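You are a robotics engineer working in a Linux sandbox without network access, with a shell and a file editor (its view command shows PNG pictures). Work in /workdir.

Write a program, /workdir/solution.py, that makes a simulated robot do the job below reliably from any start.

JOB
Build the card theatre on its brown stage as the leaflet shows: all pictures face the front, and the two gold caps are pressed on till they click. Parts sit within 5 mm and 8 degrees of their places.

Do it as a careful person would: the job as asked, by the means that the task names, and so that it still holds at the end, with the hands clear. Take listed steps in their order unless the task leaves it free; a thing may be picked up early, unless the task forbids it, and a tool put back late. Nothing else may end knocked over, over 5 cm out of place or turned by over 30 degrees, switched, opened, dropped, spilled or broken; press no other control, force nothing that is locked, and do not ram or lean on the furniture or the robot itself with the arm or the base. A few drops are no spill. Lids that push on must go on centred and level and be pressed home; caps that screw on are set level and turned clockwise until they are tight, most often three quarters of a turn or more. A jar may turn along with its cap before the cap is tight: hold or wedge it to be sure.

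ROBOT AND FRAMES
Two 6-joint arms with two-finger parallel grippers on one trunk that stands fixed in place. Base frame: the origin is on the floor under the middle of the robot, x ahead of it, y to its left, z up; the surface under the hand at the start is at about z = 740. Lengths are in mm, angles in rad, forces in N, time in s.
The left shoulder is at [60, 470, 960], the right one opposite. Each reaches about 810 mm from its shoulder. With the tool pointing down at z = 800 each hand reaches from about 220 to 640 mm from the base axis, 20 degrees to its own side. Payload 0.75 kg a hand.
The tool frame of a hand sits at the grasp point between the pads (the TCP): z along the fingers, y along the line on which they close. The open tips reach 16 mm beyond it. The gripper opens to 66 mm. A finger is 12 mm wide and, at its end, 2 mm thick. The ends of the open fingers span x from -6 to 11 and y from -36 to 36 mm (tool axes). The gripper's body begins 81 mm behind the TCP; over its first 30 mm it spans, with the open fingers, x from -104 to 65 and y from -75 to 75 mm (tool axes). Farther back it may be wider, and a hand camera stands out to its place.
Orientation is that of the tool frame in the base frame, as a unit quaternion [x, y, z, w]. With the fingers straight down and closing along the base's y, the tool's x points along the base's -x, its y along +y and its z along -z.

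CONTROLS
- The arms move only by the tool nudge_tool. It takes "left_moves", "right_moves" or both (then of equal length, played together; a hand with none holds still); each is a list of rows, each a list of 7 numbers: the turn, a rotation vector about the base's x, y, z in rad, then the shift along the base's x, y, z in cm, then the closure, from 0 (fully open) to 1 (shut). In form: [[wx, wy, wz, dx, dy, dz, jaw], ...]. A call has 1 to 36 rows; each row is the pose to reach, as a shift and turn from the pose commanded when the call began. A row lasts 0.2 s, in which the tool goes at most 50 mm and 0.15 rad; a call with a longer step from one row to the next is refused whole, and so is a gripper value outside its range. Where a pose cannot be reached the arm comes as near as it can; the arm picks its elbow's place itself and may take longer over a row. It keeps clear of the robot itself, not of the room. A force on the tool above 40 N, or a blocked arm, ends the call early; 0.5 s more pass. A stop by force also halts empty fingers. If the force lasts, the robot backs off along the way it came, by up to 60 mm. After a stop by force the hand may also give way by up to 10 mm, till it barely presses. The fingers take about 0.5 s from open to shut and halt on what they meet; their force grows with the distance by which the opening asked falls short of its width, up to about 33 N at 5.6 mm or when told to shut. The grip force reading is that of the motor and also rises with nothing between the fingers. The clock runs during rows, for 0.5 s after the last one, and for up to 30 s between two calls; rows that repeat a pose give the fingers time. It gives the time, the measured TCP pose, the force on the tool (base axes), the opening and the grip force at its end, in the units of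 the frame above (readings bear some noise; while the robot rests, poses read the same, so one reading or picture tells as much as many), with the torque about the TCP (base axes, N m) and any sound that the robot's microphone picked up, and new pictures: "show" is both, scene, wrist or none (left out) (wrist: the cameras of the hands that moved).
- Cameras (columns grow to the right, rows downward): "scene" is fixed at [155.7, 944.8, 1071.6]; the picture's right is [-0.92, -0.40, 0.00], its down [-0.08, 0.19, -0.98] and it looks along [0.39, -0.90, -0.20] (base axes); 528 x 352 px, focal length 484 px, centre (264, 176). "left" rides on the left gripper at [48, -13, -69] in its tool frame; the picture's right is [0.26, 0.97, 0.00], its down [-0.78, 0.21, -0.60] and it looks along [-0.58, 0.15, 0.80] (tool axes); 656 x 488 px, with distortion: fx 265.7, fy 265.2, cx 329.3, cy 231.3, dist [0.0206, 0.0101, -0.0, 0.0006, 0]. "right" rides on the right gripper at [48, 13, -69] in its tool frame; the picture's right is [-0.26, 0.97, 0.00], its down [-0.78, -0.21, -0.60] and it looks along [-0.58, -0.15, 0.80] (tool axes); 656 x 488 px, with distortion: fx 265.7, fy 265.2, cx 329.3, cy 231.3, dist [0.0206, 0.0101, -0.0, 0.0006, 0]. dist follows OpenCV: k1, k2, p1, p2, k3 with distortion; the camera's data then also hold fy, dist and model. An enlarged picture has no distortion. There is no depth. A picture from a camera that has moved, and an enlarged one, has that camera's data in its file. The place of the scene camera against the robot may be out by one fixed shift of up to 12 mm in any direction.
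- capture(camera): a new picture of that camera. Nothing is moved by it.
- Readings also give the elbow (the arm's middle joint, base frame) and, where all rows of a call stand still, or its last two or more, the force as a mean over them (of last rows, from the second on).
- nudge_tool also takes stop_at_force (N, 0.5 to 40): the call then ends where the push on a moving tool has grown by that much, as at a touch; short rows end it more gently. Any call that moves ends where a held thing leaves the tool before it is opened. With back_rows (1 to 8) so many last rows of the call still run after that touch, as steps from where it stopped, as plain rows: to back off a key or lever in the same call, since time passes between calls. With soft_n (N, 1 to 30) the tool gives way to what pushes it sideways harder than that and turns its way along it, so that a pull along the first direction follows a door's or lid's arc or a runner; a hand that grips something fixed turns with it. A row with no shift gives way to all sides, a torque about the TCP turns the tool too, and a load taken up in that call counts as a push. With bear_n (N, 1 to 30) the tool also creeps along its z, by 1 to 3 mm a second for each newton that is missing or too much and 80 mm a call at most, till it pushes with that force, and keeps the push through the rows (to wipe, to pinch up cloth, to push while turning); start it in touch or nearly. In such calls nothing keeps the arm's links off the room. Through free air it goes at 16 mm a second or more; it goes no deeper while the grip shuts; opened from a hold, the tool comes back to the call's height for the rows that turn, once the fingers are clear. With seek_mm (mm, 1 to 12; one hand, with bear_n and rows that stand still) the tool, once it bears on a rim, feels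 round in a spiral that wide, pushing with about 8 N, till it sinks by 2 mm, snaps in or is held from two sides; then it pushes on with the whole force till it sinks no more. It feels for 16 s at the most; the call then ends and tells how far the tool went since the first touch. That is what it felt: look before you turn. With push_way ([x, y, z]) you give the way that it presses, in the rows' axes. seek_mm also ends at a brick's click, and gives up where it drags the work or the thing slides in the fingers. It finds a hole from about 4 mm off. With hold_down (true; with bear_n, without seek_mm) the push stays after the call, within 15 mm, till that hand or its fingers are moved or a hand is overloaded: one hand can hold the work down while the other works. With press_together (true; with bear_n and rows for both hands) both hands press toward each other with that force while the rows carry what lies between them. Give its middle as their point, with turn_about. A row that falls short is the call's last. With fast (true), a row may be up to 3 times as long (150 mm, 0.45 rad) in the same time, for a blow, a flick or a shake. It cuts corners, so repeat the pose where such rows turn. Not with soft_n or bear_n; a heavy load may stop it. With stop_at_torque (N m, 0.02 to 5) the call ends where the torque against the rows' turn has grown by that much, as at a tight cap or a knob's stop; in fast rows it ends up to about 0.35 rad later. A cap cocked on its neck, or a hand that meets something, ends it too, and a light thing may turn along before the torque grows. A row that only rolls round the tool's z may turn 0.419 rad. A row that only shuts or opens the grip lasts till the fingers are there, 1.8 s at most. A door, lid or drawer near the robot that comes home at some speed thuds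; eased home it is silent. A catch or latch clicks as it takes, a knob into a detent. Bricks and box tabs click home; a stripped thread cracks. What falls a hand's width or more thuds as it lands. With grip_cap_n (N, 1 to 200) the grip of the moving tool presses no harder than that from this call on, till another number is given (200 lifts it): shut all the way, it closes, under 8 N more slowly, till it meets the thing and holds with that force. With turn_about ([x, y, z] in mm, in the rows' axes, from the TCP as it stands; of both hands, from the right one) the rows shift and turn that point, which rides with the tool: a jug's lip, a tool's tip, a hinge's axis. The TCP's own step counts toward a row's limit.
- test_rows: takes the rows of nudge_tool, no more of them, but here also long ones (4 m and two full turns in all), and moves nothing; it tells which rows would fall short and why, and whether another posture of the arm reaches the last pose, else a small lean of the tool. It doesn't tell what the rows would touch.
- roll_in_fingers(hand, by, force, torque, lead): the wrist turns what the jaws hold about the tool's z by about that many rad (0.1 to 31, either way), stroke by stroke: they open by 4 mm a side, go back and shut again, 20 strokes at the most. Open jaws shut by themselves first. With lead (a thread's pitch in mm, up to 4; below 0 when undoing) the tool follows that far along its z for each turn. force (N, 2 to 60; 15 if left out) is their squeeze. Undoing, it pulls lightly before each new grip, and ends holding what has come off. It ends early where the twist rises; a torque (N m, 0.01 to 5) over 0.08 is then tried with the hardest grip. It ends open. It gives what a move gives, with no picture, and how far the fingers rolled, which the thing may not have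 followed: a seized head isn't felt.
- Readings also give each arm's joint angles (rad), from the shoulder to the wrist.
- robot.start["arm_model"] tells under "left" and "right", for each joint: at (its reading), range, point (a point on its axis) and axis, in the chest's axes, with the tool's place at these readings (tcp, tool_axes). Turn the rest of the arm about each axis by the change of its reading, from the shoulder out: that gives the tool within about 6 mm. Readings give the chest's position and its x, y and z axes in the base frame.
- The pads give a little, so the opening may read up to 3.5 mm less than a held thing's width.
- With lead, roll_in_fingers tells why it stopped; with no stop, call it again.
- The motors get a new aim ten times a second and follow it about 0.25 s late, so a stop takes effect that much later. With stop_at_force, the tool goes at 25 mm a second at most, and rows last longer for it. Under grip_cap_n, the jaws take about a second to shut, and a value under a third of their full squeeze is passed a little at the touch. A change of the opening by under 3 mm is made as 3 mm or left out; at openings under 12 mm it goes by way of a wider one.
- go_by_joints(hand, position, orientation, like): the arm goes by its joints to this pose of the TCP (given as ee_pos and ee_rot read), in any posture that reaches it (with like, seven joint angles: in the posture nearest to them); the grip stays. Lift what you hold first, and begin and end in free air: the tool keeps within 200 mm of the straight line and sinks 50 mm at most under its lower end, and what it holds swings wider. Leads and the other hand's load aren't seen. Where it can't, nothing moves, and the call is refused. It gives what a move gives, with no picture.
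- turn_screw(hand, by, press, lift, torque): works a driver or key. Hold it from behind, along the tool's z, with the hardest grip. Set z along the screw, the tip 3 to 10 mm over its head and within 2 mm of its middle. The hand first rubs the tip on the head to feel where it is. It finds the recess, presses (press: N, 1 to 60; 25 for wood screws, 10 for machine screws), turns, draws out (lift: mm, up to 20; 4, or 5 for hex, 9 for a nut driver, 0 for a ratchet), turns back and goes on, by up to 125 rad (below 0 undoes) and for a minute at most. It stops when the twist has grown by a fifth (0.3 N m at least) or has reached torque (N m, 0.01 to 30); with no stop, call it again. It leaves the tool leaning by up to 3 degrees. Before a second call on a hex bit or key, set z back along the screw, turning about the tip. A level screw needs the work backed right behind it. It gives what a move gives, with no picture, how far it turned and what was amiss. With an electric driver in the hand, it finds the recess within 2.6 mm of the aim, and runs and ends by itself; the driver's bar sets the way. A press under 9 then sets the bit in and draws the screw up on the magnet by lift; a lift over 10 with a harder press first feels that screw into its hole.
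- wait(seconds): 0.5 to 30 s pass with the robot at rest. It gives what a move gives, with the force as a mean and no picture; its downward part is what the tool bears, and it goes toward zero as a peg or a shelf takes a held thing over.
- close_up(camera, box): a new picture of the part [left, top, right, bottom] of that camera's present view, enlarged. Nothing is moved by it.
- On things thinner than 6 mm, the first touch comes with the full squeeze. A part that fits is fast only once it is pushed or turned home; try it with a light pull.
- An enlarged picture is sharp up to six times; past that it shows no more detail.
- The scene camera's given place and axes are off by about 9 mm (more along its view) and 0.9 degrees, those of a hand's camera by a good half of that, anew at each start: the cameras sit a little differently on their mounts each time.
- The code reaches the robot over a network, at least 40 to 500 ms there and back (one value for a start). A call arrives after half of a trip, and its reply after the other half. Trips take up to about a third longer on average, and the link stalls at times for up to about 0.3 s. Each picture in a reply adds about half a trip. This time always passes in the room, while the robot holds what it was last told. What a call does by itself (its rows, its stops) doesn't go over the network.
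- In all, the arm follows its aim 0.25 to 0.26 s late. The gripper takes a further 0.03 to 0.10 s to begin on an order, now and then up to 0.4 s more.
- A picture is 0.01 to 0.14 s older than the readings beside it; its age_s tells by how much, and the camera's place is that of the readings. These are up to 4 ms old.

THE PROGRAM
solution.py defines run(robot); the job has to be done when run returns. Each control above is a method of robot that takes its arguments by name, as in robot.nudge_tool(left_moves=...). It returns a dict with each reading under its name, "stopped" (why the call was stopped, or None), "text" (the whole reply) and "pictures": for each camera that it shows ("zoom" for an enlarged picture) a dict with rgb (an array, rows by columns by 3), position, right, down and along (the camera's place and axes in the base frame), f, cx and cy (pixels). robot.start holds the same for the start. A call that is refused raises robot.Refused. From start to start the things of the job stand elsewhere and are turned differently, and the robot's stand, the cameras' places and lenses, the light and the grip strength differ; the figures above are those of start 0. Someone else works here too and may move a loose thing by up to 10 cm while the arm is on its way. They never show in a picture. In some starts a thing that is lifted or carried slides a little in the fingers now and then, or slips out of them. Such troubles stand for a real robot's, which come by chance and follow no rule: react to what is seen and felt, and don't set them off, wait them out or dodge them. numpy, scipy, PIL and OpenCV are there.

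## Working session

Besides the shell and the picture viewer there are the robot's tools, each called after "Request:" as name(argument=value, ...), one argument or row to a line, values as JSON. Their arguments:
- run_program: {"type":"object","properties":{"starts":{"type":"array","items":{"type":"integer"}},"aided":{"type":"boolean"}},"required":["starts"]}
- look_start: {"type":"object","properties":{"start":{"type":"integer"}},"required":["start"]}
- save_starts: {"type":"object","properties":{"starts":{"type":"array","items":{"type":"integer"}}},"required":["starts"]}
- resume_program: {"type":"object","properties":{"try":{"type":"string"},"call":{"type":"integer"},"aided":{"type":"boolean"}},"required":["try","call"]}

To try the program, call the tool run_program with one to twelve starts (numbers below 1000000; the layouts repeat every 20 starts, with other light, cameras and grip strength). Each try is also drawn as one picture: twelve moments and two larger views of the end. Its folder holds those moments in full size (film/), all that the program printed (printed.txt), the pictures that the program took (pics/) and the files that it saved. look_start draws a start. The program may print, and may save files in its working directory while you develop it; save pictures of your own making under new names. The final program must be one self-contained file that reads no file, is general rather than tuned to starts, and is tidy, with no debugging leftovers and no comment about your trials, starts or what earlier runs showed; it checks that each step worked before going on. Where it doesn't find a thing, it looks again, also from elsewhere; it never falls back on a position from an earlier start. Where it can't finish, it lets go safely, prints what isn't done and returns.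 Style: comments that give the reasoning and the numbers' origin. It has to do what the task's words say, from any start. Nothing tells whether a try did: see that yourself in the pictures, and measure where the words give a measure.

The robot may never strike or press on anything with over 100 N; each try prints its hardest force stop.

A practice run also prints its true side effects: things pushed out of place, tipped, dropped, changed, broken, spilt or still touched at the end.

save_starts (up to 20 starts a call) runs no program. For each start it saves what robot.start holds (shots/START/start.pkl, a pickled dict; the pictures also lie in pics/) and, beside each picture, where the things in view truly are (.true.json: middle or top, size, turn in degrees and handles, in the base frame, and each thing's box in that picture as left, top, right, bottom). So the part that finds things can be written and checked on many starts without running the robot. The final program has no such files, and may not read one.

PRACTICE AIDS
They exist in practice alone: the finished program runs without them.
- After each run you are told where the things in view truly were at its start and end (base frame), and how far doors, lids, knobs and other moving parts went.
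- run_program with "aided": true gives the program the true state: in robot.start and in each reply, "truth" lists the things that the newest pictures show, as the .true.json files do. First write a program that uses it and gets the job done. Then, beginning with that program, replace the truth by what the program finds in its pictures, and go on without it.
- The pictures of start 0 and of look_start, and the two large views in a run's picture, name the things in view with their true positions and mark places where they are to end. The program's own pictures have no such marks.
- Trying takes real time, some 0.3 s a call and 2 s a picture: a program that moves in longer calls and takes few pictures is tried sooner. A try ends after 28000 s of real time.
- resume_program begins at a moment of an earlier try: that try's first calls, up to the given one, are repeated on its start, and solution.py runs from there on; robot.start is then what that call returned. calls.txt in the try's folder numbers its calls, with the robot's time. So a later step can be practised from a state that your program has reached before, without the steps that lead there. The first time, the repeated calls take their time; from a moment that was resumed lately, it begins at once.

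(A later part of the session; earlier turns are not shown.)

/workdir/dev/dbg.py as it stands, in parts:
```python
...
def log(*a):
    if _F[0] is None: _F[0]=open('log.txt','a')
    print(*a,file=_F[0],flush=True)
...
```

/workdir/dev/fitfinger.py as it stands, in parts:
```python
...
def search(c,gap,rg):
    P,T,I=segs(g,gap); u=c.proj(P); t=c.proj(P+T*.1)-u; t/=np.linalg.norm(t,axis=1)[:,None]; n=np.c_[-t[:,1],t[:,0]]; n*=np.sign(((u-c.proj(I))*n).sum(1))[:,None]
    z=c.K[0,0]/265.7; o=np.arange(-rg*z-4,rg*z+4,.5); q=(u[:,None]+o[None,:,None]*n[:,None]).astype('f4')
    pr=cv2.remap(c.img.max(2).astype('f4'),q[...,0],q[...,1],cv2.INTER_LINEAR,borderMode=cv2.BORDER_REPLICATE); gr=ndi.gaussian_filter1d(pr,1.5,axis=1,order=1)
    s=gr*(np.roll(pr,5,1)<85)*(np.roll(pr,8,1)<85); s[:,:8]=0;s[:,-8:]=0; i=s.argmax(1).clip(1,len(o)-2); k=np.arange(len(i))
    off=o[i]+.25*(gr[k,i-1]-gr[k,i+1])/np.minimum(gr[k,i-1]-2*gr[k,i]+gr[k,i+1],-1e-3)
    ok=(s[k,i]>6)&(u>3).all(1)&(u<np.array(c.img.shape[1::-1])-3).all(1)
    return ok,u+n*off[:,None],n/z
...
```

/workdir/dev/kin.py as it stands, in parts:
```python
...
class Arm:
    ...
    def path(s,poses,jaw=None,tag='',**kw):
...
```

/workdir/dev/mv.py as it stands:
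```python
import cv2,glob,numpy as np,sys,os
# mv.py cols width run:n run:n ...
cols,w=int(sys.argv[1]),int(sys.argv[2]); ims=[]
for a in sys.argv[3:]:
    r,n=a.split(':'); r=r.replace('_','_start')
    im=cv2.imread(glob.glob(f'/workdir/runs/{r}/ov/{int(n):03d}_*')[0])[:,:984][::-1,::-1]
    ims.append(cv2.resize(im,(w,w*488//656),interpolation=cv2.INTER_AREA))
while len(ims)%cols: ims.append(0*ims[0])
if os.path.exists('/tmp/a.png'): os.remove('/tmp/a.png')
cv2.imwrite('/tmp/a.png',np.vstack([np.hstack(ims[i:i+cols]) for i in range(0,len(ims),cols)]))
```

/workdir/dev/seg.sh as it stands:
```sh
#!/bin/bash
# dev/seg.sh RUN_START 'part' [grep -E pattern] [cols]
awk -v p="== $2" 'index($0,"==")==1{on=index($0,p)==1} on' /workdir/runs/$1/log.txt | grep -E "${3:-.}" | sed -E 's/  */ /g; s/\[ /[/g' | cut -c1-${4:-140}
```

Request:
run_program(
  starts=[6,8,10,13],
  aided=true,
)

```text
start 6: the program ran to its end; ended at 1394 s after 917 calls; force stops 0; side effects: none; picture: runs/058_start6/film.png
truly, at the start (base frame, mm): blue waves card middle [390.0, 302.0, 775.0], turned -90.0 degrees; teal waves card middle [390.0, -227.0, 779.0], turned -90.0 degrees; duck figure middle [390.0, 189.0, 790.0], turned -90.0 degrees; frog figure middle [390.0, -307.0, 787.0], turned -90.0 degrees; boat figure middle [390.0, -367.0, 797.0], turned -90.0 degrees; reeds card middle [445.0, 197.0, 800.0], turned -90.0 degrees; reeds card middle [445.0, -227.0, 800.0], turned -90.0 degrees; blossom tree middle [443.0, 297.0, 808.0], turned -90.0 degrees; autumn tree middle [443.0, -327.0, 808.0], turned -90.0 degrees; backdrop middle [608.0, 257.0, 827.0], turned -90.0 degrees; curtain arch middle [613.0, -287.0, 827.0], turned -90.0 degrees; roof rail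 middle [500.0, 257.0, 773.0], turned -90.0 degrees; roof rail middle [500.0, -287.0, 773.0], turned -90.0 degrees; purple bunting card middle [555.0, 257.0, 779.0], turned -90.0 degrees; cream bunting card middle [555.0, -287.0, 779.0], turned -90.0 degrees; footlight cap middle [375.0, 69.0, 765.0], turned -90.0 degrees
truly, at the end (base frame, mm): blue waves card middle [390.0, 302.0, 775.0], turned -90.0 degrees; duck figure middle [390.0, 190.0, 790.0], turned -90.0 degrees; boat figure middle [570.0, -23.0, 798.0], turned -89.0 degrees; reeds card middle [445.0, 197.0, 800.0], turned -90.0 degrees; reeds card middle [529.0, -73.0, 801.0], turned -89.0 degrees; blossom tree middle [569.0, 36.0, 809.0], turned -89.0 degrees; autumn tree middle [570.0, -73.0, 809.0], turned -89.0 degrees; backdrop middle [608.0, 257.0, 827.0], turned -90.0 degrees; curtain arch middle [613.0, -287.0, 827.0], turned -90.0 degrees; roof rail middle [500.0, 257.0, 773.0], turned -90.0 degrees; roof rail middle [500.0, -287.0, 773.0], turned -90.0 degrees; purple bunting card middle [555.0, 257.0, 779.0], turned -90.0 degrees; cream bunting card middle [555.0, -287.0, 779.0], turned -90.0 degrees; footlight cap middle [375.0, 69.0, 765.0], turned -90.0 degrees; theatre stage middle [514.0, -15.0, 765.0], turned -89.0 degrees; theatre board middle [500.0, -15.0, 757.0], turned -90.0 degrees
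autum V1 L27 [0.6, -1.0, -3.6] (0, 3, 0) (0, 3, 0) (0, 5, 0) ok
autum V2 L19 [-0.2, -0.8, -3.9] (1, 17, 2) (0, 3, 1) (0, 3, 1) ok
autum V1 L21 [0.8, -0.4, -3.5] (0, 1, 1) (0, 3, 1) (0, 3, 1) ok
autum V2 L24 [0.2, -0.1, -3.8] (4, 19, -1) (0, 3, 1) (0, 3, 1) ok
autum V1 L19 [-0.3, -0.6, -4.3] (0, 1, 2) (0, 3, 1) (0, 3, 1) ok
autum V2 L22 [0.1, -0.6, -3.8] (4, 16, 1) (0, 1, 1) (0, 3, 1) ok
autum V1 L24 [-0.2, 0.2, -3.5] (0, 3, 1) (0, 3, 1) (0, 3, 1) ok
autum V2 L21 [0.3, -0.2, -3.8] (1, 19, 0) (0, 3, 1) (0, 3, 1) ok
autum V1 L19 [0.8, -0.2, -2.9] (0, 0, 1) (0, 3, 1) (0, 3, 1) ok
autum V2 L22 [0.4, -1.4, -3.5] (4, 20, 1) (0, 1, 1) (0, 3, 1) ok
bloss V1 L19 [1.3, -0.9, -3.9] (0, 3, 1) (0, 3, 1) (0, 4, 1) ok
bloss V2 L24 [1.5, -0.2, -1.7] (5, 28, 1) (5, 28, 1) (0, 3, 1) ok
bloss V1 L18 [1.1, -1.0, -3.2] (0, 3, 1) (0, 3, 1) (0, 3, 1) ok
bloss V2 L25 [1.7, -0.8, -2.0] (3, 21, 1) (0, 0, 1) (0, 3, 1) ok
bloss V1 L24 [1.8, -0.1, -1.8] (4, 30, 1) (5, 28, 1) (0, 3, 1) ok
bloss V2 L23 [1.7, 0.4, -2.0] (3, 24, 3) (0, 1, 1) (0, 3, 1) ok
bloss V1 L19 [1.5, -0.1, -2.9] (0, 3, 1) (0, 3, 1) (0, 3, 1) ok
bloss V2 L24 [0.9, 0.5, -2.9] (2, 26, 5) (0, 3, 1) (0, 3, 1) ok
right V1 L26 [1.9, -0.6, -5.6] (0, 3, 1) (0, 0, 1) (1, 4, 1) ok
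right V2 L28 [0.3, -0.0, -2.9] (5, 31, 1) (5, 31, 1) (0, 1, 1) ok
right V1 L25 [0.1, -0.3, -2.1] (6, 30, 1) (6, 30, 1) (0, 3, 1) ok
boat V2 L25 [1.0, 1.2, -1.4] (0, 20, 3) (0, 3, 1) (0, 3, 1) ok
boat EXC something is in the right hand's way

start 8: the program ran to its end; ended at 955 s after 839 calls; force stops 0; side effects: th reeds r is still touched; picture: runs/058_start8/film.png
truly, at the start (base frame, mm): blue waves card middle [390.0, 302.0, 775.0], turned -90.0 degrees; teal waves card middle [390.0, -227.0, 779.0], turned -90.0 degrees; duck figure middle [390.0, 189.0, 790.0], turned -90.0 degrees; frog figure middle [390.0, -307.0, 787.0], turned -90.0 degrees; boat figure middle [390.0, -367.0, 797.0], turned -90.0 degrees; reeds card middle [445.0, 197.0, 800.0], turned -90.0 degrees; reeds card middle [445.0, -227.0, 800.0], turned -90.0 degrees; blossom tree middle [443.0, 297.0, 808.0], turned -90.0 degrees; autumn tree middle [443.0, -327.0, 808.0], turned -90.0 degrees; backdrop middle [608.0, 257.0, 827.0], turned -90.0 degrees; curtain arch middle [613.0, -287.0, 827.0], turned -90.0 degrees; roof rail middle [500.0, 257.0, 773.0], turned -90.0 degrees; roof rail middle [500.0, -287.0, 773.0], turned -90.0 degrees; purple bunting card middle [555.0, 257.0, 779.0], turned -90.0 degrees; cream bunting card middle [555.0, -287.0, 779.0], turned -90.0 degrees; footlight cap middle [356.0, 78.0, 765.0], turned -117.0 degrees
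truly, at the end (base frame, mm): blue waves card middle [390.0, 302.0, 775.0], turned -90.0 degrees; teal waves card middle [390.0, -227.0, 779.0], turned -90.0 degrees; duck figure middle [390.0, 189.0, 790.0], turned -90.0 degrees; frog figure middle [390.0, -307.0, 787.0], turned -90.0 degrees; boat figure middle [390.0, -367.0, 797.0], turned -90.0 degrees; reeds card middle [445.0, 197.0, 800.0], turned -90.0 degrees; reeds card middle [516.0, -73.0, 815.0], turned -91.0 degrees; blossom tree middle [569.0, 35.0, 809.0], turned -90.0 degrees; autumn tree middle [569.0, -72.0, 809.0], turned -90.0 degrees; backdrop middle [608.0, 257.0, 827.0], turned -90.0 degrees; curtain arch middle [613.0, -287.0, 827.0], turned -90.0 degrees; roof rail middle [500.0, 257.0, 773.0], turned -90.0 degrees; roof rail middle [500.0, -287.0, 773.0], turned -90.0 degrees; purple bunting card middle [555.0, 257.0, 779.0], turned -90.0 degrees; cream bunting card middle [555.0, -287.0, 779.0], turned -90.0 degrees; footlight cap middle [356.0, 78.0, 765.0], turned -117.0 degrees
autum V1 L18 [1.4, 0.0, -4.0] (0, 3, 0) (0, 3, 0) (0, 3, 0) ok
autum V2 L19 [1.3, 1.3, -2.5] (2, 13, -4) (0, 0, 0) (0, 3, 0) ok
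autum V1 L27 [0.3, 0.3, -2.8] (5, 28, 0) (5, 28, 0) (0, 3, 0) ok
autum V2 L28 [1.3, 1.2, -1.1] (2, 36, 0) (3, 33, 0) (0, 3, 0) ok
autum V1 L27 [0.7, 0.5, -1.8] (5, 28, 0) (5, 28, 0) (0, 3, 0) ok
autum V2 L23 [1.6, 0.1, -1.9] (3, 18, 3) (0, 3, 0) (0, 3, 0) ok
autum V1 L23 [2.0, 1.1, -1.7] (0, 1, -1) (0, 4, 0) (0, 1, 0) ok
autum V2 L25 [1.3, 0.3, -1.8] (5, 27, 0) (5, 27, 0) (0, 3, 0) ok
autum V1 L25 [1.9, 0.3, -1.5] (0, 3, 0) (0, 3, 0) (0, 3, 0) ok
autum V2 L24 [0.9, 0.0, -1.9] (4, 20, 3) (0, 0, 0) (0, 3, 0) ok
bloss V1 L19 [1.0, -0.3, -4.0] (0, 0, -1) (0, 1, 0) (0, 3, 0) ok
bloss V2 L28 [-0.1, -0.3, -1.6] (3, 33, 0) (3, 33, 0) (0, 3, 0) ok
bloss V1 L20 [1.3, -0.2, -2.6] (0, 3, 0) (0, 0, 0) (0, 3, 0) ok
bloss V2 L22 [1.3, -0.6, -2.3] (4, 16, 3) (0, 0, 0) (0, 3, 0) ok
bloss V1 L25 [1.5, 0.0, -1.7] (5, 27, 0) (5, 27, 0) (0, 3, 0) ok
bloss V2 L26 [1.6, -0.3, -1.7] (4, 31, 0) (4, 31, 0) (0, 3, 0) ok
bloss V1 L21 [1.2, -0.1, -3.2] (0, 3, 0) (0, 3, 0) (0, 3, 0) ok
bloss V2 L23 [1.4, -0.3, -2.5] (5, 16, -1) (0, 0, 0) (0, 3, 0) ok
right reeds EXC the right reeds doesn't go in

start 10: the program ran to its end; ended at 616 s after 442 calls; force stops 0; side effects: th tree l is still touched; picture: runs/058_start10/film.png
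truly, at the start (base frame, mm): blue waves card middle [390.0, 402.0, 775.0], turned -90.0 degrees; teal waves card middle [390.0, -127.0, 779.0], turned -90.0 degrees; duck figure middle [390.0, 289.0, 790.0], turned -90.0 degrees; frog figure middle [390.0, -207.0, 787.0], turned -90.0 degrees; boat figure middle [390.0, -267.0, 797.0], turned -90.0 degrees; reeds card middle [445.0, 297.0, 800.0], turned -90.0 degrees; reeds card middle [445.0, -127.0, 800.0], turned -90.0 degrees; blossom tree middle [443.0, 397.0, 808.0], turned -90.0 degrees; autumn tree middle [443.0, -227.0, 808.0], turned -90.0 degrees; backdrop middle [608.0, 357.0, 827.0], turned -90.0 degrees; curtain arch middle [613.0, -187.0, 827.0], turned -90.0 degrees; roof rail middle [500.0, 357.0, 773.0], turned -90.0 degrees; roof rail middle [500.0, -187.0, 773.0], turned -90.0 degrees; purple bunting card middle [555.0, 357.0, 779.0], turned -90.0 degrees; cream bunting card middle [555.0, -187.0, 779.0], turned -90.0 degrees; footlight cap middle [375.0, 169.0, 765.0], turned -90.0 degrees
truly, at the end (base frame, mm): blue waves card middle [390.0, 402.0, 775.0], turned -90.0 degrees; teal waves card middle [390.0, -127.0, 779.0], turned -90.0 degrees; duck figure middle [390.0, 289.0, 790.0], turned -90.0 degrees; boat figure middle [390.0, -267.0, 797.0], turned -90.0 degrees; reeds card middle [445.0, 297.0, 800.0], turned -90.0 degrees; blossom tree middle [562.0, 133.0, 828.0], turned -90.0 degrees; autumn tree middle [445.0, 155.0, 781.0], turned 37.0 degrees; backdrop middle [608.0, 357.0, 827.0], turned -90.0 degrees; curtain arch middle [613.0, -187.0, 827.0], turned -90.0 degrees; roof rail middle [500.0, 357.0, 773.0], turned -90.0 degrees; purple bunting card middle [555.0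, 357.0, 779.0], turned -90.0 degrees; cream bunting card middle [555.0, -187.0, 779.0], turned -90.0 degrees; theatre stage middle [499.0, 84.0, 772.0], turned -98.0 degrees; theatre board middle [500.0, 85.0, 757.0], turned -90.0 degrees; theatre leaflet middle [798.0, 104.0, 873.0], turned -87.0 degrees; duck board middle [665.0, 345.0, 530.0], turned -90.0 degrees
autum V1 L27 [0.1, 0.7, -2.8] (3, 32, 0) (3, 32, 0) (0, 3, 0) ok
autum V2 L18 [0.8, 0.4, -2.7] (2, 17, 0) (0, 3, 0) (0, 3, 0) ok
autum V1 L22 [1.5, -0.4, -2.0] (0, 3, 0) (0, 4, 0) (0, 5, 0) ok
autum V2 L21 [1.1, -0.6, -2.7] (3, 19, 1) (0, 3, 0) (0, 3, 0) ok
autum V1 L21 [1.1, -1.3, -2.8] (0, 3, 0) (0, 4, 0) (0, 5, 0) ok
autum V2 L20 [0.9, -0.5, -2.0] (2, 20, 0) (0, 5, 0) (0, 5, 0) ok
autum V1 L22 [1.4, 0.1, -3.0] (0, 3, 0) (0, 5, 0) (0, 7, 0) BAD (10, 6, -2)
blossom tree EXC the blossom tree doesn't go in

start 13: the program ran to its end; ended at 973 s after 757 calls; force stops 0; side effects: none; picture: runs/058_start13/film.png
truly, at the start (base frame, mm): blue waves card middle [390.0, 302.0, 775.0], turned -90.0 degrees; teal waves card middle [390.0, -227.0, 779.0], turned -90.0 degrees; duck figure middle [390.0, 189.0, 790.0], turned -90.0 degrees; frog figure middle [390.0, -307.0, 787.0], turned -90.0 degrees; boat figure middle [390.0, -367.0, 797.0], turned -90.0 degrees; reeds card middle [445.0, 197.0, 800.0], turned -90.0 degrees; reeds card middle [445.0, -227.0, 800.0], turned -90.0 degrees; blossom tree middle [443.0, 297.0, 808.0], turned -90.0 degrees; autumn tree middle [443.0, -327.0, 808.0], turned -90.0 degrees; backdrop middle [608.0, 257.0, 827.0], turned -90.0 degrees; curtain arch middle [613.0, -287.0, 827.0], turned -90.0 degrees; roof rail middle [500.0,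 257.0, 773.0], turned -90.0 degrees; roof rail middle [500.0, -287.0, 773.0], turned -90.0 degrees; purple bunting card middle [555.0, 257.0, 779.0], turned -90.0 degrees; cream bunting card middle [555.0, -287.0, 779.0], turned -90.0 degrees; footlight cap middle [375.0, 69.0, 765.0], turned -90.0 degrees
truly, at the end (base frame, mm): blue waves card middle [390.0, 302.0, 775.0], turned -90.0 degrees; teal waves card middle [390.0, -227.0, 779.0], turned -90.0 degrees; duck figure middle [390.0, 189.0, 790.0], turned -90.0 degrees; boat figure middle [571.0, -25.0, 798.0], turned -92.0 degrees; reeds card middle [445.0, 197.0, 800.0], turned -90.0 degrees; reeds card middle [526.0, -73.0, 801.0], turned -92.0 degrees; blossom tree middle [506.0, 51.0, 776.0], turned -95.0 degrees; autumn tree middle [568.0, -75.0, 809.0], turned -92.0 degrees; backdrop middle [608.0, 257.0, 827.0], turned -90.0 degrees; curtain arch middle [613.0, -287.0, 827.0], turned -90.0 degrees; roof rail middle [500.0, 257.0, 773.0], turned -90.0 degrees; roof rail middle [500.0, -287.0, 773.0], turned -90.0 degrees; purple bunting card middle [555.0, 257.0, 779.0], turned -90.0 degrees; cream bunting card middle [555.0, -287.0, 779.0], turned -90.0 degrees; footlight cap middle [375.0, 69.0, 765.0], turned -90.0 degrees; theatre stage middle [515.0, -15.0, 765.0], turned -92.0 degrees
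autum V1 L27 [1.1, -0.8, -3.0] (0, 0, 0) (0, 0, 0) (0, 3, 0) ok
autum V2 L21 [1.4, 1.0, -3.2] (4, 18, 0) (0, 3, 0) (0, 3, 0) ok
autum V1 L18 [0.8, 0.8, -3.4] (0, 1, -1) (0, 3, 0) (0, 3, 0) ok
autum V2 L22 [1.0, 0.3, -3.1] (3, 16, 2) (0, 0, 0) (0, 3, 0) ok
autum V1 L19 [0.4, -0.7, -3.4] (0, 2, 0) (0, 3, 0) (0, 3, 0) ok
autum V2 L22 [0.2, 0.1, -3.2] (2, 19, -6) (0, 3, 0) (0, 3, 0) ok
autum V1 L21 [1.1, 0.2, -3.3] (0, 0, 0) (0, 3, 0) (0, 3, 0) ok
autum V2 L28 [1.2, 0.7, -1.8] (4, 30, 0) (5, 29, 0) (0, 3, 0) ok
autum V1 L22 [0.7, -0.6, -3.3] (0, 1, -1) (0, 3, -1) (0, 3, -1) ok
autum V2 L18 [0.4, -0.2, -4.1] (2, 13, -4) (0, 3, -1) (0, 3, -1) ok
bloss V1 L26 [0.9, -0.7, -3.2] (5, 28, -1) (5, 28, -1) (0, 3, -1) ok
bloss V2 L26 [0.4, 0.7, -3.0] (5, 27, -1) (5, 27, -1) (0, 3, -1) ok
bloss V1 L24 [0.3, -0.1, -4.0] (0, 3, -1) (0, 5, -1) (0, 6, -1) BAD (3, 5, -2)
right V2 L22 [0.9, -0.7, -4.6] (0, 18, 0) (0, 3, -2) (0, 3, -2) ok
right V1 L21 [0.7, -1.1, -3.0] (0, 1, -2) (0, 3, -2) (0, 3, -2) ok
right V2 L21 [0.8, -0.1, -3.3] (0, 12, -1) (0, 3, -2) (0, 3, -2) ok
boat V1 L23 [1.0, 0.5, -4.1] (0, 0, -1) (0, 3, -2) (0, 3, -2) ok
boat EXC the right hand missed the boat
```

```bash
cd /workdir && dev/seg.sh 058_start8 'right reeds' '==|held|SETB' 150 | head -16; dev/seg.sh 058_start13 'boat' '==|stand|steer|jaw|SETB' 150 | tail -7; dev/seg.sh 058_start6 'boat' '==|stand|steer|jaw|SETB' 150 | tail -5
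```

```text
== right reeds r t0 (0,48) a0 L19 c676 t859 real945
 held #91 258 0.85 chg [0.4 -0.1 0.2 0.2 -0.9 -0.4] off [0.9 2.1 26.3 1.2 2.1 25.8] rot [0.9 -19.5 0.4] c697 t898 gap 1.9 F [-6.1, -6.1, 0.2]
 held #92 249 0.85 chg [1.1 0. 1.6 -0.1 -0.2 0.2] off [2. -0.7 5.3 2. -0.7 5.2] rot [0.2 -19.3 -0.1] c703 t902 gap 1.9 F [0.5, 1.4, 2.4]
 held #93 223 0.88 chg [0.1 0.1 -4.6 -0. -0.8 -0. ] off [-2.4 2.1 0.9 -2.1 2.1 0.5] rot [0.9 -19.4 0.4] c708 t906 gap 1.9 F [0.6, -0.6, 3.2]
 held #94 253 0.85 chg [-0.1 0. 4.7 0.2 0.8 0.1] off [0.6 2.3 4.3 0.7 2.3 4.4] rot [-0.1 -19.7 0.2] c712 t909 gap 1.9 F [1.3, -0.1, -3.8]
 held #95 226 0.89 chg [0.2 -0. -5.1 -0.1 -0.9 -0.2] off [-2.4 -0.4 0.9 -2.1 -0.3 0.5] rot [1. -19.3 0.3] c720 t916 gap 1.9 F [-1.7, -2.1, 2.4]
 held #96 239 0.83 chg [-0.1 -0. 4.9 0. 0.6 0. ] off [0.5 -0.3 3.5 0.7 -0.3 3.5] rot [0.2 -19.3 0.4] c724 t919 gap 1.9 F [1.9, 1.0, -2.7]
 held #97 223 0.89 chg [0.1 0. -4.8 -0.1 -0.5 -0. ] off [-2.3 0.9 0.8 -2.1 0.9 0.4] rot [0.8 -19.5 0.3] c729 t923 gap 1.9 F [-0.1, -0.6, 4.2]
 held #98 259 0.86 chg [0. -0.1 5. 0.1 0.4 0. ] off [-0.3 1.1 2.4 -0.2 1.1 2.4] rot [0.1 -19.6 0.2] c733 t926 gap 1.9 F [1.1, 0.8, -4.2]
 held #99 227 0.87 chg [0. 0.1 -4.7 0.1 -0. 0. ] off [-1.8 -0.7 0.2 -1.7 -0.7 0.2] rot [0.1 -19.4 0.1] c741 t933 gap 1.9 F [-0.5, 0.2, 4.5]
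 held #100 248 0.84 chg [-0.1 -0. 4.9 0.1 0.4 -0.1] off [0.9 1.7 4.3 1.1 1.7 4.3] rot [0.1 -19.5 0.3] c745 t936 gap 1.9 F [6.2, 6.7, -2.7]
 held #101 231 0.87 chg [0.2 -0. -5.3 0. -1. -0.1] off [-2.4 0.4 0.9 -2.1 0.5 0.4] rot [1. -19.4 0.4] c754 t944 gap 1.9 F [-0.8, -2.5, 3.0]
 held #102 255 0.84 chg [-0.1 0. 4.9 -0. 0.7 0.1] off [-0.5 2.4 4.9 -0.3 2.4 4.7] rot [0.6 -19.5 0.3] c758 t948 gap 1.9 F [5.5, 6.1, -3.3]
 held #103 221 0.88 chg [0.2 -0.1 -4.7 -0.3 -0.6 -0.1] off [-2.3 -0.5 0.8 -2.1 -0.5 0.5] rot [0.5 -19.3 0.2] c763 t952 gap 1.9 F [-1.6, -2.6, 3.7]
 held #104 243 0.84 chg [0. 0. 4.9 0. 0.5 0.1] off [0.2 -1.1 2.6 0.2 -1.1 2.7] rot [-0.2 -19.3 0.1] c767 t954 gap 1.9 F [0.6, 0.7, -4.0]
SETBACK the right reeds doesn't go in c767 slide_in < run < <module> < _run_code < _run_module_as_main
== boat r t32 (-0,60) a4 L19 c675 t953 real989
 stand boat #88 134 0.80 [0.5 0.5 -0.1 0.2 -3.4 0.2]
 jaw r 17.0 [-0.1 -0.2 0.2 0. -0. 0. ] c680 t961 gap 17.0 F [5.3, 6.3, -3.1]
 steer r True 2 [-0.2 0.1 -1.3 0. 0.4 -0.1] s588 c683 t965 gap 17.0 F [4.8, 3.7, -2.0]
 steer r False 4 [4.3 3.5 14.3 0.9 -1.3 0.2] s595 c688 t972 gap 17.0 F [-11.4, -7.0, -0.5]
 jaw r 0 [1. 0.4 3.3 0.1 -0.2 -0.1] c689 t973 gap 0.0 F [-13.5, -8.4, -0.7]
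SETBACK the right hand missed the boat c689 grasp < take < fetch < run < <module> < _run_code < _run_module_as_main
== boat r t40 (-0,60) a3 L19 c822 t1378 real1360
 stand boat #107 130 0.78 [0.4 -0.4 -0.2 0.3 -3.2 0.2]
 jaw r 16.0 [-0.8 -0.6 -0.4 0.3 -0. -0.2] c827 t1389 gap 15.5 F [5.0, 3.7, -3.7]
 steer r True 0 [-0.2 0.7 1.4 -0.2 0. 0. ] s589 c828 t1392 gap 15.5 F [-14.5, -9.4, 0.2]
SETBACK something is in the right hand's way c829 settle_at < reach_down < take < fetch < run < <module> < _run_code < _run_module_as_main
```

```bash
cd /workdir && python3 dev/mv.py 2 800 058_8:94 058_8:95; dev/seg.sh 058_start8 'right reeds' . 150 | sed -n '17,34p'
```

```text
 steer r True 1 [-2.2 -0.1 1.8 -2.1 -0.1 1.8] [0. 0.6 -1.2 -0.1 0.2 0.1] s561 c704 t904 gap 1.9 F [10.7, 10.1, -1.5]
 loc l OK f1066 n1 633 0.96 [-0.2 0.2 0.5 -0.1 0. -0. ] 
 loc r OK f266 n1 441 0.81 [0.2 -0. 0.1 -0. -0. -0. ] 
 held #93 223 0.88 chg [0.1 0.1 -4.6 -0. -0.8 -0. ] off [-2.4 2.1 0.9 -2.1 2.1 0.5] rot [0.9 -19.4 0.4] c708 t906 gap 1.9 F [0.6, -0.6, 3.2]
 loc l OK f1066 n1 582 0.93 [0.2 -0.4 -0.4 0.1 -0.1 0. ] 
 loc r OK f266 n1 453 0.80 [-0.1 0.3 0. 0. -0. -0. ] 
 held #94 253 0.85 chg [-0.1 0. 4.7 0.2 0.8 0.1] off [0.6 2.3 4.3 0.7 2.3 4.4] rot [-0.1 -19.7 0.2] c712 t909 gap 1.9 F [1.3, -0.1, -3.8]
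 steer r True 4 [-1.8 -0.6 3.6 -1.8 -0.6 3.6] [0.3 0.2 0.6 -0.1 0.1 0.1] s561 c716 t914 gap 1.9 F [-4.6, -4.4, 0.8]
 loc l OK f1066 n1 639 0.95 [-0.2 0.3 0.2 -0.1 0. -0. ] 
 loc r OK f266 n1 427 0.77 [0. -0.1 -0. -0. 0. -0. ] 
 held #95 226 0.89 chg [0.2 -0. -5.1 -0.1 -0.9 -0.2] off [-2.4 -0.4 0.9 -2.1 -0.3 0.5] rot [1. -19.3 0.3] c720 t916 gap 1.9 F [-1.7, -2.1, 2.4]
 loc l OK f1066 n1 593 0.93 [0.2 -0.2 -0.3 0. -0. 0.1] 
 loc r OK f266 n1 439 0.78 [0.1 0.1 0.2 -0. -0. 0. ] 
 held #96 239 0.83 chg [-0.1 -0. 4.9 0. 0.6 0. ] off [0.5 -0.3 3.5 0.7 -0.3 3.5] rot [0.2 -19.3 0.4] c724 t919 gap 1.9 F [1.9, 1.0, -2.7]
 steer r True 1 [-2.4 -1.5 3.1 -2.2 -1.5 3.2] [-0.3 -0.7 0.2 -0.2 0. 0.3] s560 c725 t921 gap 1.9 F [6.3, 6.1, -2.8]
 loc l OK f1066 n1 646 0.96 [0. 0.3 0.4 -0.1 0. -0. ] 
 loc r OK f266 n1 427 0.76 [0. -0.2 -0.2 -0. 0. 0. ] 
 held #97 223 0.89 chg [0.1 0. -4.8 -0.1 -0.5 -0. ] off [-2.3 0.9 0.8 -2.1 0.9 0.4] rot [0.8 -19.5 0.3] c729 t923 gap 1.9 F [-0.1, -0.6, 4.2]
```

View /tmp/a.png

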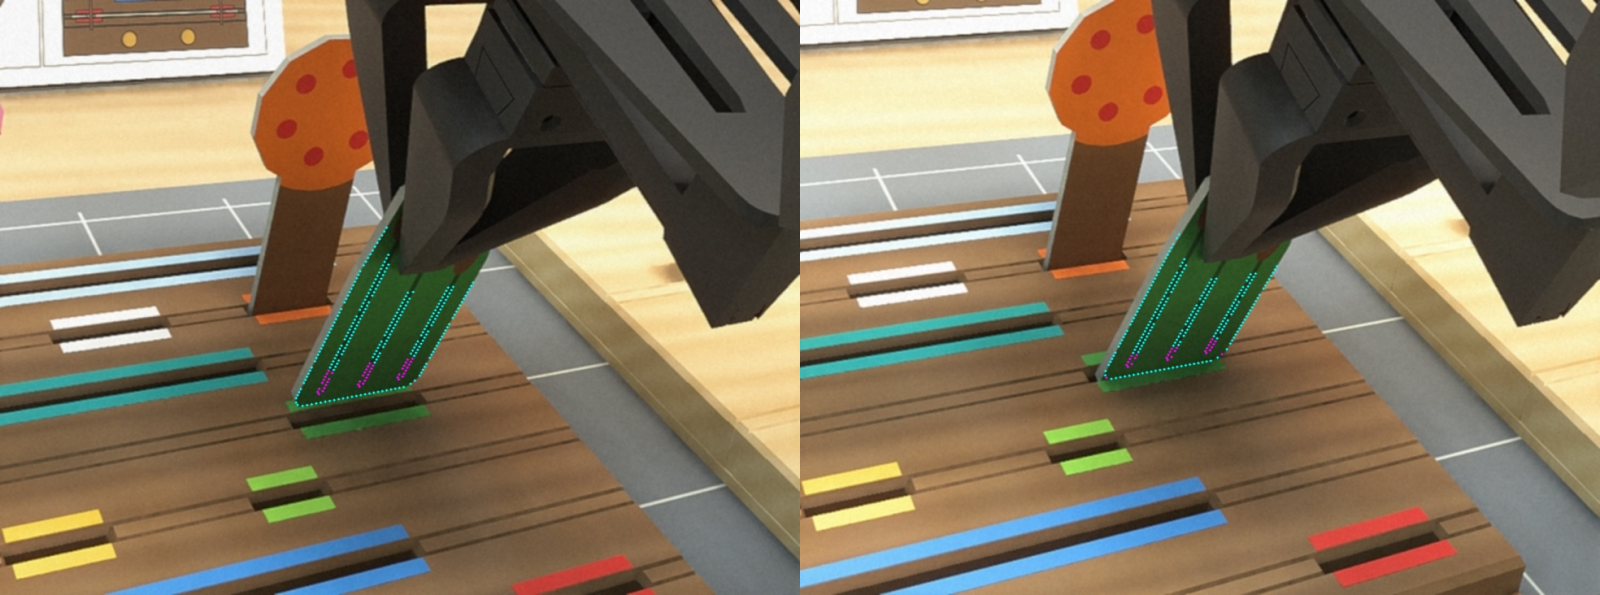

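```bash
cd /workdir && python3 dev/mv.py 1 700 058_8:91
```

```text
(no output)
```

View /tmp/a.png

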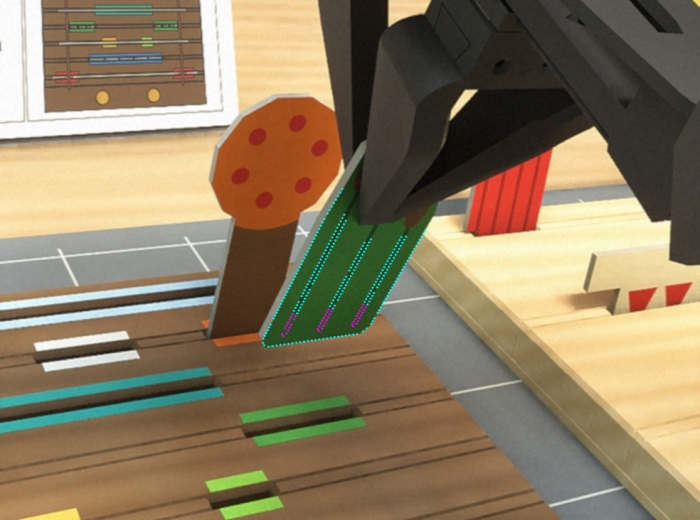

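```bash
cd /workdir && dev/seg.sh 053_start62 'cream' '==|stand|steer|jaw|SETB|\^' 110 | sed -n '1,14p;20,22p'; echo ...; dev/seg.sh 053_start62 'cream' '==|SETB' 80;  grep -B7 -E "SETBACK" runs/053_start55/log.txt | sed -E 's/  */ /g' | grep -v loc | cut -c1-190
```

```text
== cream bunting r t48 (-36,27) a4 L3 c725 t1082 real1549
 stand cream bunting #133 241 0.81 [3.2 6. -3.9 0.5 -1.2 0.3]
 jaw r 17.0 [-0.5 0.1 -1.1 -0. -0. 0.1] c730 t1094 gap 16.5 F [-1.5, 0.0, 1.2]
 steer r True 2 [-0.4 0.1 -0.5 0.1 0.1 0.1] s589 c733 t1099 gap 16.5 F [-14.3, 2.3, 1.5]
 steer r False 4 [1. 0.5 1.7 0.1 -0.3 0.1] s596 c738 t1104 gap 16.5 F [-4.4, -0.3, -2.6]
 jaw r 0 [-3.2 0.5 -0.1 -0.1 0.5 0.8] c739 t1105 gap 1.8 F [10.2, -3.4, 0.9]
 ^ [-4.7 -34.3 31.8] g1.5 s599 [1 -1 -6]
 ^ [-4.7 -34.4 33.1] g1.5 s597 [16 -2 -6]
 ^ [-4.1 -34.5 33.3] g1.8 s597 [7 -2 -7]
 ^ [-3.2 -34.3 33.9] g1.8 s598 [-30 0 2]
 ^ [-3. -34.2 34.2] g1.8 s598 [-22 0 -3]
 ^ [-3. -34.4 34.3] g1.8 s598 [0 -2 -6]
 ^ [-2.5 -34.4 34.3] g2.1 s598 [-4 -3 -5]
 ^ [-1.8 -34.3 35.3] g2.1 s598 [-25 0 -5]
SETBACK the cream bunting sticks in the rack c753 draw_out < take < fetch < build < persist < run < run < <mod
 jaw l 66.0 [-0. 0. 0.3 -0. -0. -0. ] c756 t1122 gap 66.0 F [-5.5, 6.3, -3.0]
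 jaw r 15.0 [-0. -0. -0. 0. 0. -0.] c760 t1126 gap 14.7 F [7.8, -1.2, -2.4]
...
== cream bunting r t48 (-36,27) a4 L3 c725 t1082 real1549
SETBACK the cream bunting sticks in the rack c753 draw_out < take < fetch < buil
== cream bunting r t48 (-36,27) a4 L3 c761 t1127 real1609
SETBACK the cream bunting sticks in the rack c789 draw_out < take < fetch < buil
== cream bunting r t48 (-40,30) a4 L2 c797 t1170 real1659
SETBACK the cream bunting sticks in the rack c824 draw_out < take < fetch < buil
== cream bunting r t40 (-48,30) a3 L5 c832 t1210 real1706
 cap #19 74 0.97 [-60. -35. 10.] [ 0.1 -0.1 0.4]
 cap #20 14 0.56 [ 0. 22. 18.8] [4.2 1.1 0. ]
 cap #21 23 0.77 [-126. 84. 0.] [ 0.7 -0. -0. ]
== left cap l t8 (0,5) a0 L0 c95 t127 real180
SETBACK the left cap is no longer where it was c100 take < fetch < build < persist < run < run < <module> < _run_code < _run_module_as_main
--
 jaw r 36.4 [-1.2 -0.3 0. -0.1 0.3 0. ] c107 t144 gap 36.4 F [-0.3, -0.4, -2.6]
 cap #22 22 0.61 [-126. 84. 0.] [ 0.3 -0.1 -0. ]
 cap #23 28 0.72 [-128. 86. 0.] [ 2.9 -1.2 -0. ]
== left cap l t12 (0,5) a0 L0 c114 t151 real209
SETBACK the left cap is no longer where it was c118 take < fetch < build < persist < run < run < <module> < _run_code < _run_module_as_main
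--
 jaw l 17.0 [ 0.4 0. -0.5 -0. -0.1 0. ] c209 t290 gap 16.8 F [-1.8, 2.5, 2.9]
 steer l True 1 [ 1.3 -0.5 0.9 -0.2 -0.1 0.2] s590 c211 t293 gap 16.8 F [9.4, -10.3, -4.6]
 steer l True 2 [ 0.1 0.2 -0. 0.1 0.2 0.1] s596 c214 t298 gap 16.8 F [1.1, -1.0, 3.1]
 jaw l 0 [ 0.5 0.1 -0.2 0. -0.1 0.1] c215 t299 gap 2.0 F [-0.4, 1.8, 5.4]
 ^ [-0.6 30.5 28.4] g2.0 s595 [ 13 -19 -15]
 !! c217 302.4 stopped in row 2 (left hand): the held thing left the tool; the commanded pose is now the measured one []
 ^ [-0.3 28.7 41.3] g0.0 s591 [ 4 -5 0]
SETBACK the left arm was stopped c217 move < draw_out < take < fetch < build < persist < run < run < <module> < _run_code < _run
--
 jaw l 15.0 [ 0.7 -0.4 0.8 -0.3 -0.4 0. ] c864 t1319 gap 15.1 F [6.2, -2.2, 1.5]
 > go_str [ 1.6 25.1 43.2] g15.1 [12 -4 -2] 
 BUILT purple bunting #154 619 0.99 [-5.4 -0.1 -1.5 -0.1 0.1 -0. ] c867
== cream bunting r t56 (-26,29) a0 L1 c867 t1322 real1828
 stand cream bunting #156 311 0.87 [ -1.4 -20.1 -1.1 -0.1 1. -0.3]
SETBACK the cream bunting stands farther aside than it seemed c871 take < fetch < build < persist < run < run < <module> < _run_code < _run_module_as_main
```

```bash
cd /workdir && for r in 053_start52 053_start44 053_start62 053_start55; do dev/seg.sh $r 'arch' '==|stand|steer|jaw|SETB|\^' 110 | awk '/jaw . 66/{exit} {print}' | head -19 | grep -v "jaw . [12]"; done
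```

```text
== arch r t64 (-28,128) a17 L0 c553 t784 real1161
 stand arch #96 574 1.00 [-0.5 0.2 -0.5 0.4 0.5 0.1]
 steer r True 0 [-1. 0.7 1.5 -0.1 -0. -0. ] s586 c559 t795 gap 21.6 F [-15.3, 0.0, 1.2]
 steer r False 4 [2. -1.2 1.9 -0.2 -0.4 -0.5] s593 c564 t800 gap 21.6 F [17.3, -0.3, -4.2]
 jaw r 0 [-2. 1.2 5.1 0.3 -0.2 0.7] c565 t802 gap 4.4 F [-1.8, -1.3, -1.9]
 ^ [1. -24.2 141.6] g3.9 s593 [0 0 -7]
 ^ [-2. -24.1 141.9] g3.9 s589 [21 1 -6]
 ^ [-1.5 -24.3 142.5] g4.2 s588 [15 2 -6]
 ^ [-0.1 -26.1 147.7] g3.9 s589 [5 2 -1]
 ^ [-2.7 -24.7 149.1] g3.4 s590 [-8 2 -6]
 ^ [-0.6 -25.8 149. ] g3.6 s589 [20 2 -5]
 ^ [-1.9 -26. 148.9] g3.6 s588 [-1 4 -8]
 ^ [-2.2 -24.1 151.2] g3.4 s589 [-16 3 -5]
 ^ [12. -51.3 165.8] g2.3 s592 [12 0 -3]
SETBACK the right arm was stopped c575 move < go_straight < rise < take < fetch < build < persist < run < run 
SETBACK the arch isn't to be seen c625 find < build < persist < run < run < <module> < _run_code < _run_module
== arch r t64 (-28,128) a17 L0 c511 t798 real1161
 stand arch #90 586 0.97 [-0.5 0.6 0.2 0.4 0.7 0.1]
 steer r True 0 [-0.2 0.3 0.5 -0.1 -0. -0.2] s587 c517 t809 gap 22.2 F [-17.0, -0.8, 1.6]
 steer r False 4 [-0.5 -0.1 -1.4 -0.1 -0.1 -0.2] s592 c522 t815 gap 22.2 F [20.1, 2.2, -3.2]
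 jaw r 0 [-3.9 0.1 1.1 -1.1 -0.2 1.6] c523 t816 gap 7.8 F [-18.5, -2.3, -0.4]
 ^ [-0.9 -27.6 133.1] g6.2 s598 [-12 0 -7]
 ^ [0.6 -27.3 133.8] g7.2 s594 [16 0 -4]
 ^ [0.7 -27.4 134.6] g7.2 s595 [-20 -2 -1]
 ^ [0.7 -27.2 135. ] g7.2 s595 [3 0 -6]
 ^ [2. -27.3 138.9] g7.0 s596 [20 0 -6]
 ^ [1. -27.6 139.1] g6.9 s596 [20 0 -5]
 ^ [3.6 -29.8 148.2] g1.6 s596 [-3 0 -3]
== arch r t64 (-28,128) a21 L0 c544 t808 real1185
 stand arch #94 535 0.98 [-0.1 0.6 -0.9 0.4 -0.1 0.2]
 steer r True 0 [-0.5 1.6 0.8 0.2 -0.1 0.1] s588 c550 t820 gap 24.3 F [-16.8, 0.8, 0.7]
 steer r True 1 [0.1 -0.3 0. 0. -0.1 0.1] s592 c552 t823 gap 24.3 F [-15.9, 1.1, 1.6]
 jaw r 0 [-0.9 0.4 0.1 -0.1 -0.4 0.5] c553 t824 gap 11.4 F [-8.4, -1.6, 2.9]
 ^ [2.8 -25.8 135.4] g5.1 s593 [11 -2 -6]
 ^ [-0.5 -23.7 137.8] g5.1 s590 [21 -2 -4]
 ^ [0.2 -24.2 138.3] g5.1 s589 [20 -3 -6]
 ^ [0.2 -26.6 140.8] g5.1 s589 [-16 2 -2]
 ^ [-0.3 -27.4 141.8] g4.8 s590 [-5 2 -6]
 ^ [-0.3 -27.6 142. ] g4.8 s590 [16 -1 -5]
 ^ [0.8 -28.1 142.4] g4.8 s589 [22 -1 -6]
 ^ [3.8 -38.7 152.9] g1.2 s589 [1 1 -4]
== arch r t56 (-27,122) a7 L0 c619 t958 real1294
 stand arch #95 594 0.99 [-0.6 -0.4 -1.7 0.3 -0.1 0.2]
 steer r True 0 [-0.1 -1.2 0.3 0.1 -0.2 -0. ] s589 c625 t970 gap 18.2 F [-17.6, -2.5, -0.1]
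 steer r True 2 [0.3 0.1 0.2 0. -0.1 0.1] s591 c628 t975 gap 18.2 F [12.7, -0.2, -1.7]
 jaw r 0 [-0.6 0.3 -0.1 -0. -0.1 0.1] c629 t976 gap 2.5 F [18.6, 0.8, 0.3]
 ^ [0.2 -26. 130.8] g2.2 s589 [4 0 -6]
 ^ [-0.5 -26.2 131.1] g2.5 s588 [20 2 -4]
 ^ [-1.1 -26.2 131.6] g2.5 s588 [6 1 -6]
 ^ [1.5 -27.7 140.7] g1.7 s588 [12 1 -3]
```

```bash
cd /workdir && cat > dev/w3.py <<'E'
import glob,re,sys,os
lo=int(sys.argv[1]); amin=float(sys.argv[2])
def nums(s): return [float(x) for x in re.findall(r'-?\d+\.?\d*',s)]
rows=[]
for f in sorted(glob.glob('/workdir/runs/*/log.txt')):
    run=os.path.basename(os.path.dirname(f))
    if int(run[:3])<lo or run[:3]=='058': continue
    head=None
    for l in open(f):
        s=l.strip()
        if s.startswith('=='):
            m=re.match(r'== (.*? a(\d+)) L',s); head=m[1] if float(m[2])>=amin else None; ups=[]; g=None
        elif not head: continue
        elif re.match(r'jaw . 0 ',s) and g is None: g=re.search(r'gap (\S+)',s)[1]
        elif s.startswith('^'): ups.append(nums(s)[:3])
        elif s.startswith(('held','SETBACK')) and ups:
            c=re.search(r'chg \[(.*?)\]',s); c=nums(c[1]) if c else None
            jump=[round(a-b) for a,b in zip(ups[-1],ups[-2])] if len(ups)>1 else ''
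            rows.append(f"{head:34} {run[:3]}_{run[9:]} g{g} n{len(ups)} {jump} "+(f"slid {c[0]:.0f},{c[2]:.0f} turn {c[4]:.0f}" if c else s[8:40])); head=None
for r in sorted(rows): print(r)
E
python3 dev/w3.py 48 3
```

```text
arch r t56 (-27,122) a7            053_55 g2.5 n4 [3, -2, 9] slid 0,-0 turn -0
arch r t64 (-28,128) a17           053_44 g7.8 n7 [3, -2, 9] slid 1,0 turn 0
arch r t64 (-28,128) a17           053_52 g4.4 n9 [14, -27, 15] the right arm was stopped c575 m
arch r t64 (-28,128) a21           053_62 g11.4 n8 [3, -11, 10] slid 7,4 turn -0
backdrop l t56 (27,122) a5         053_55 g2.2 n1  slid -0,0 turn 0
backdrop l t56 (86,126) a17        053_44 g3.9 n4 [2, 8, 9] slid -4,2 turn 3
backdrop l t56 (90,128) a20        053_52 g4.4 n7 [0, 2, 4] slid 2,0 turn 6
backdrop l t64 (28,128) a16        053_62 g3.9 n3 [5, 3, 16] slid 2,1 turn 3
cream bunting r t40 (-48,30) a3    053_62 g1.5 n6 [0, 0, 1] slid 2,-6 turn 1
cream bunting r t48 (-36,27) a4    053_62 g1.8 n13 [0, 0, 0] the cream bunting sticks in the 
cream bunting r t48 (-36,27) a4    053_62 g1.8 n13 [0, 0, 0] the cream bunting sticks in the 
cream bunting r t48 (-40,30) a4    053_62 g1.8 n13 [0, 0, 0] the cream bunting sticks in the 
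purple bunting l t40 (14,26) a4    053_62 g1.5 n2 [0, 0, 3] slid -0,0 turn -0
purple bunting l t48 (30,30) a3    053_44 g1.6 n2 [0, 0, 4] slid -0,1 turn -0
right reeds l t40 (0,54) a3        053_54 g1.8 n2 [0, 2, 3] slid -0,0 turn -1
teal waves l t56 (29,28) a4        053_55 g2.0 n2 [0, -2, 13] the left arm was stopped c217 mo
teal waves l t56 (29,28) a4        053_55 g2.0 n7 [0, 0, 2] slid -1,0 turn -0
```

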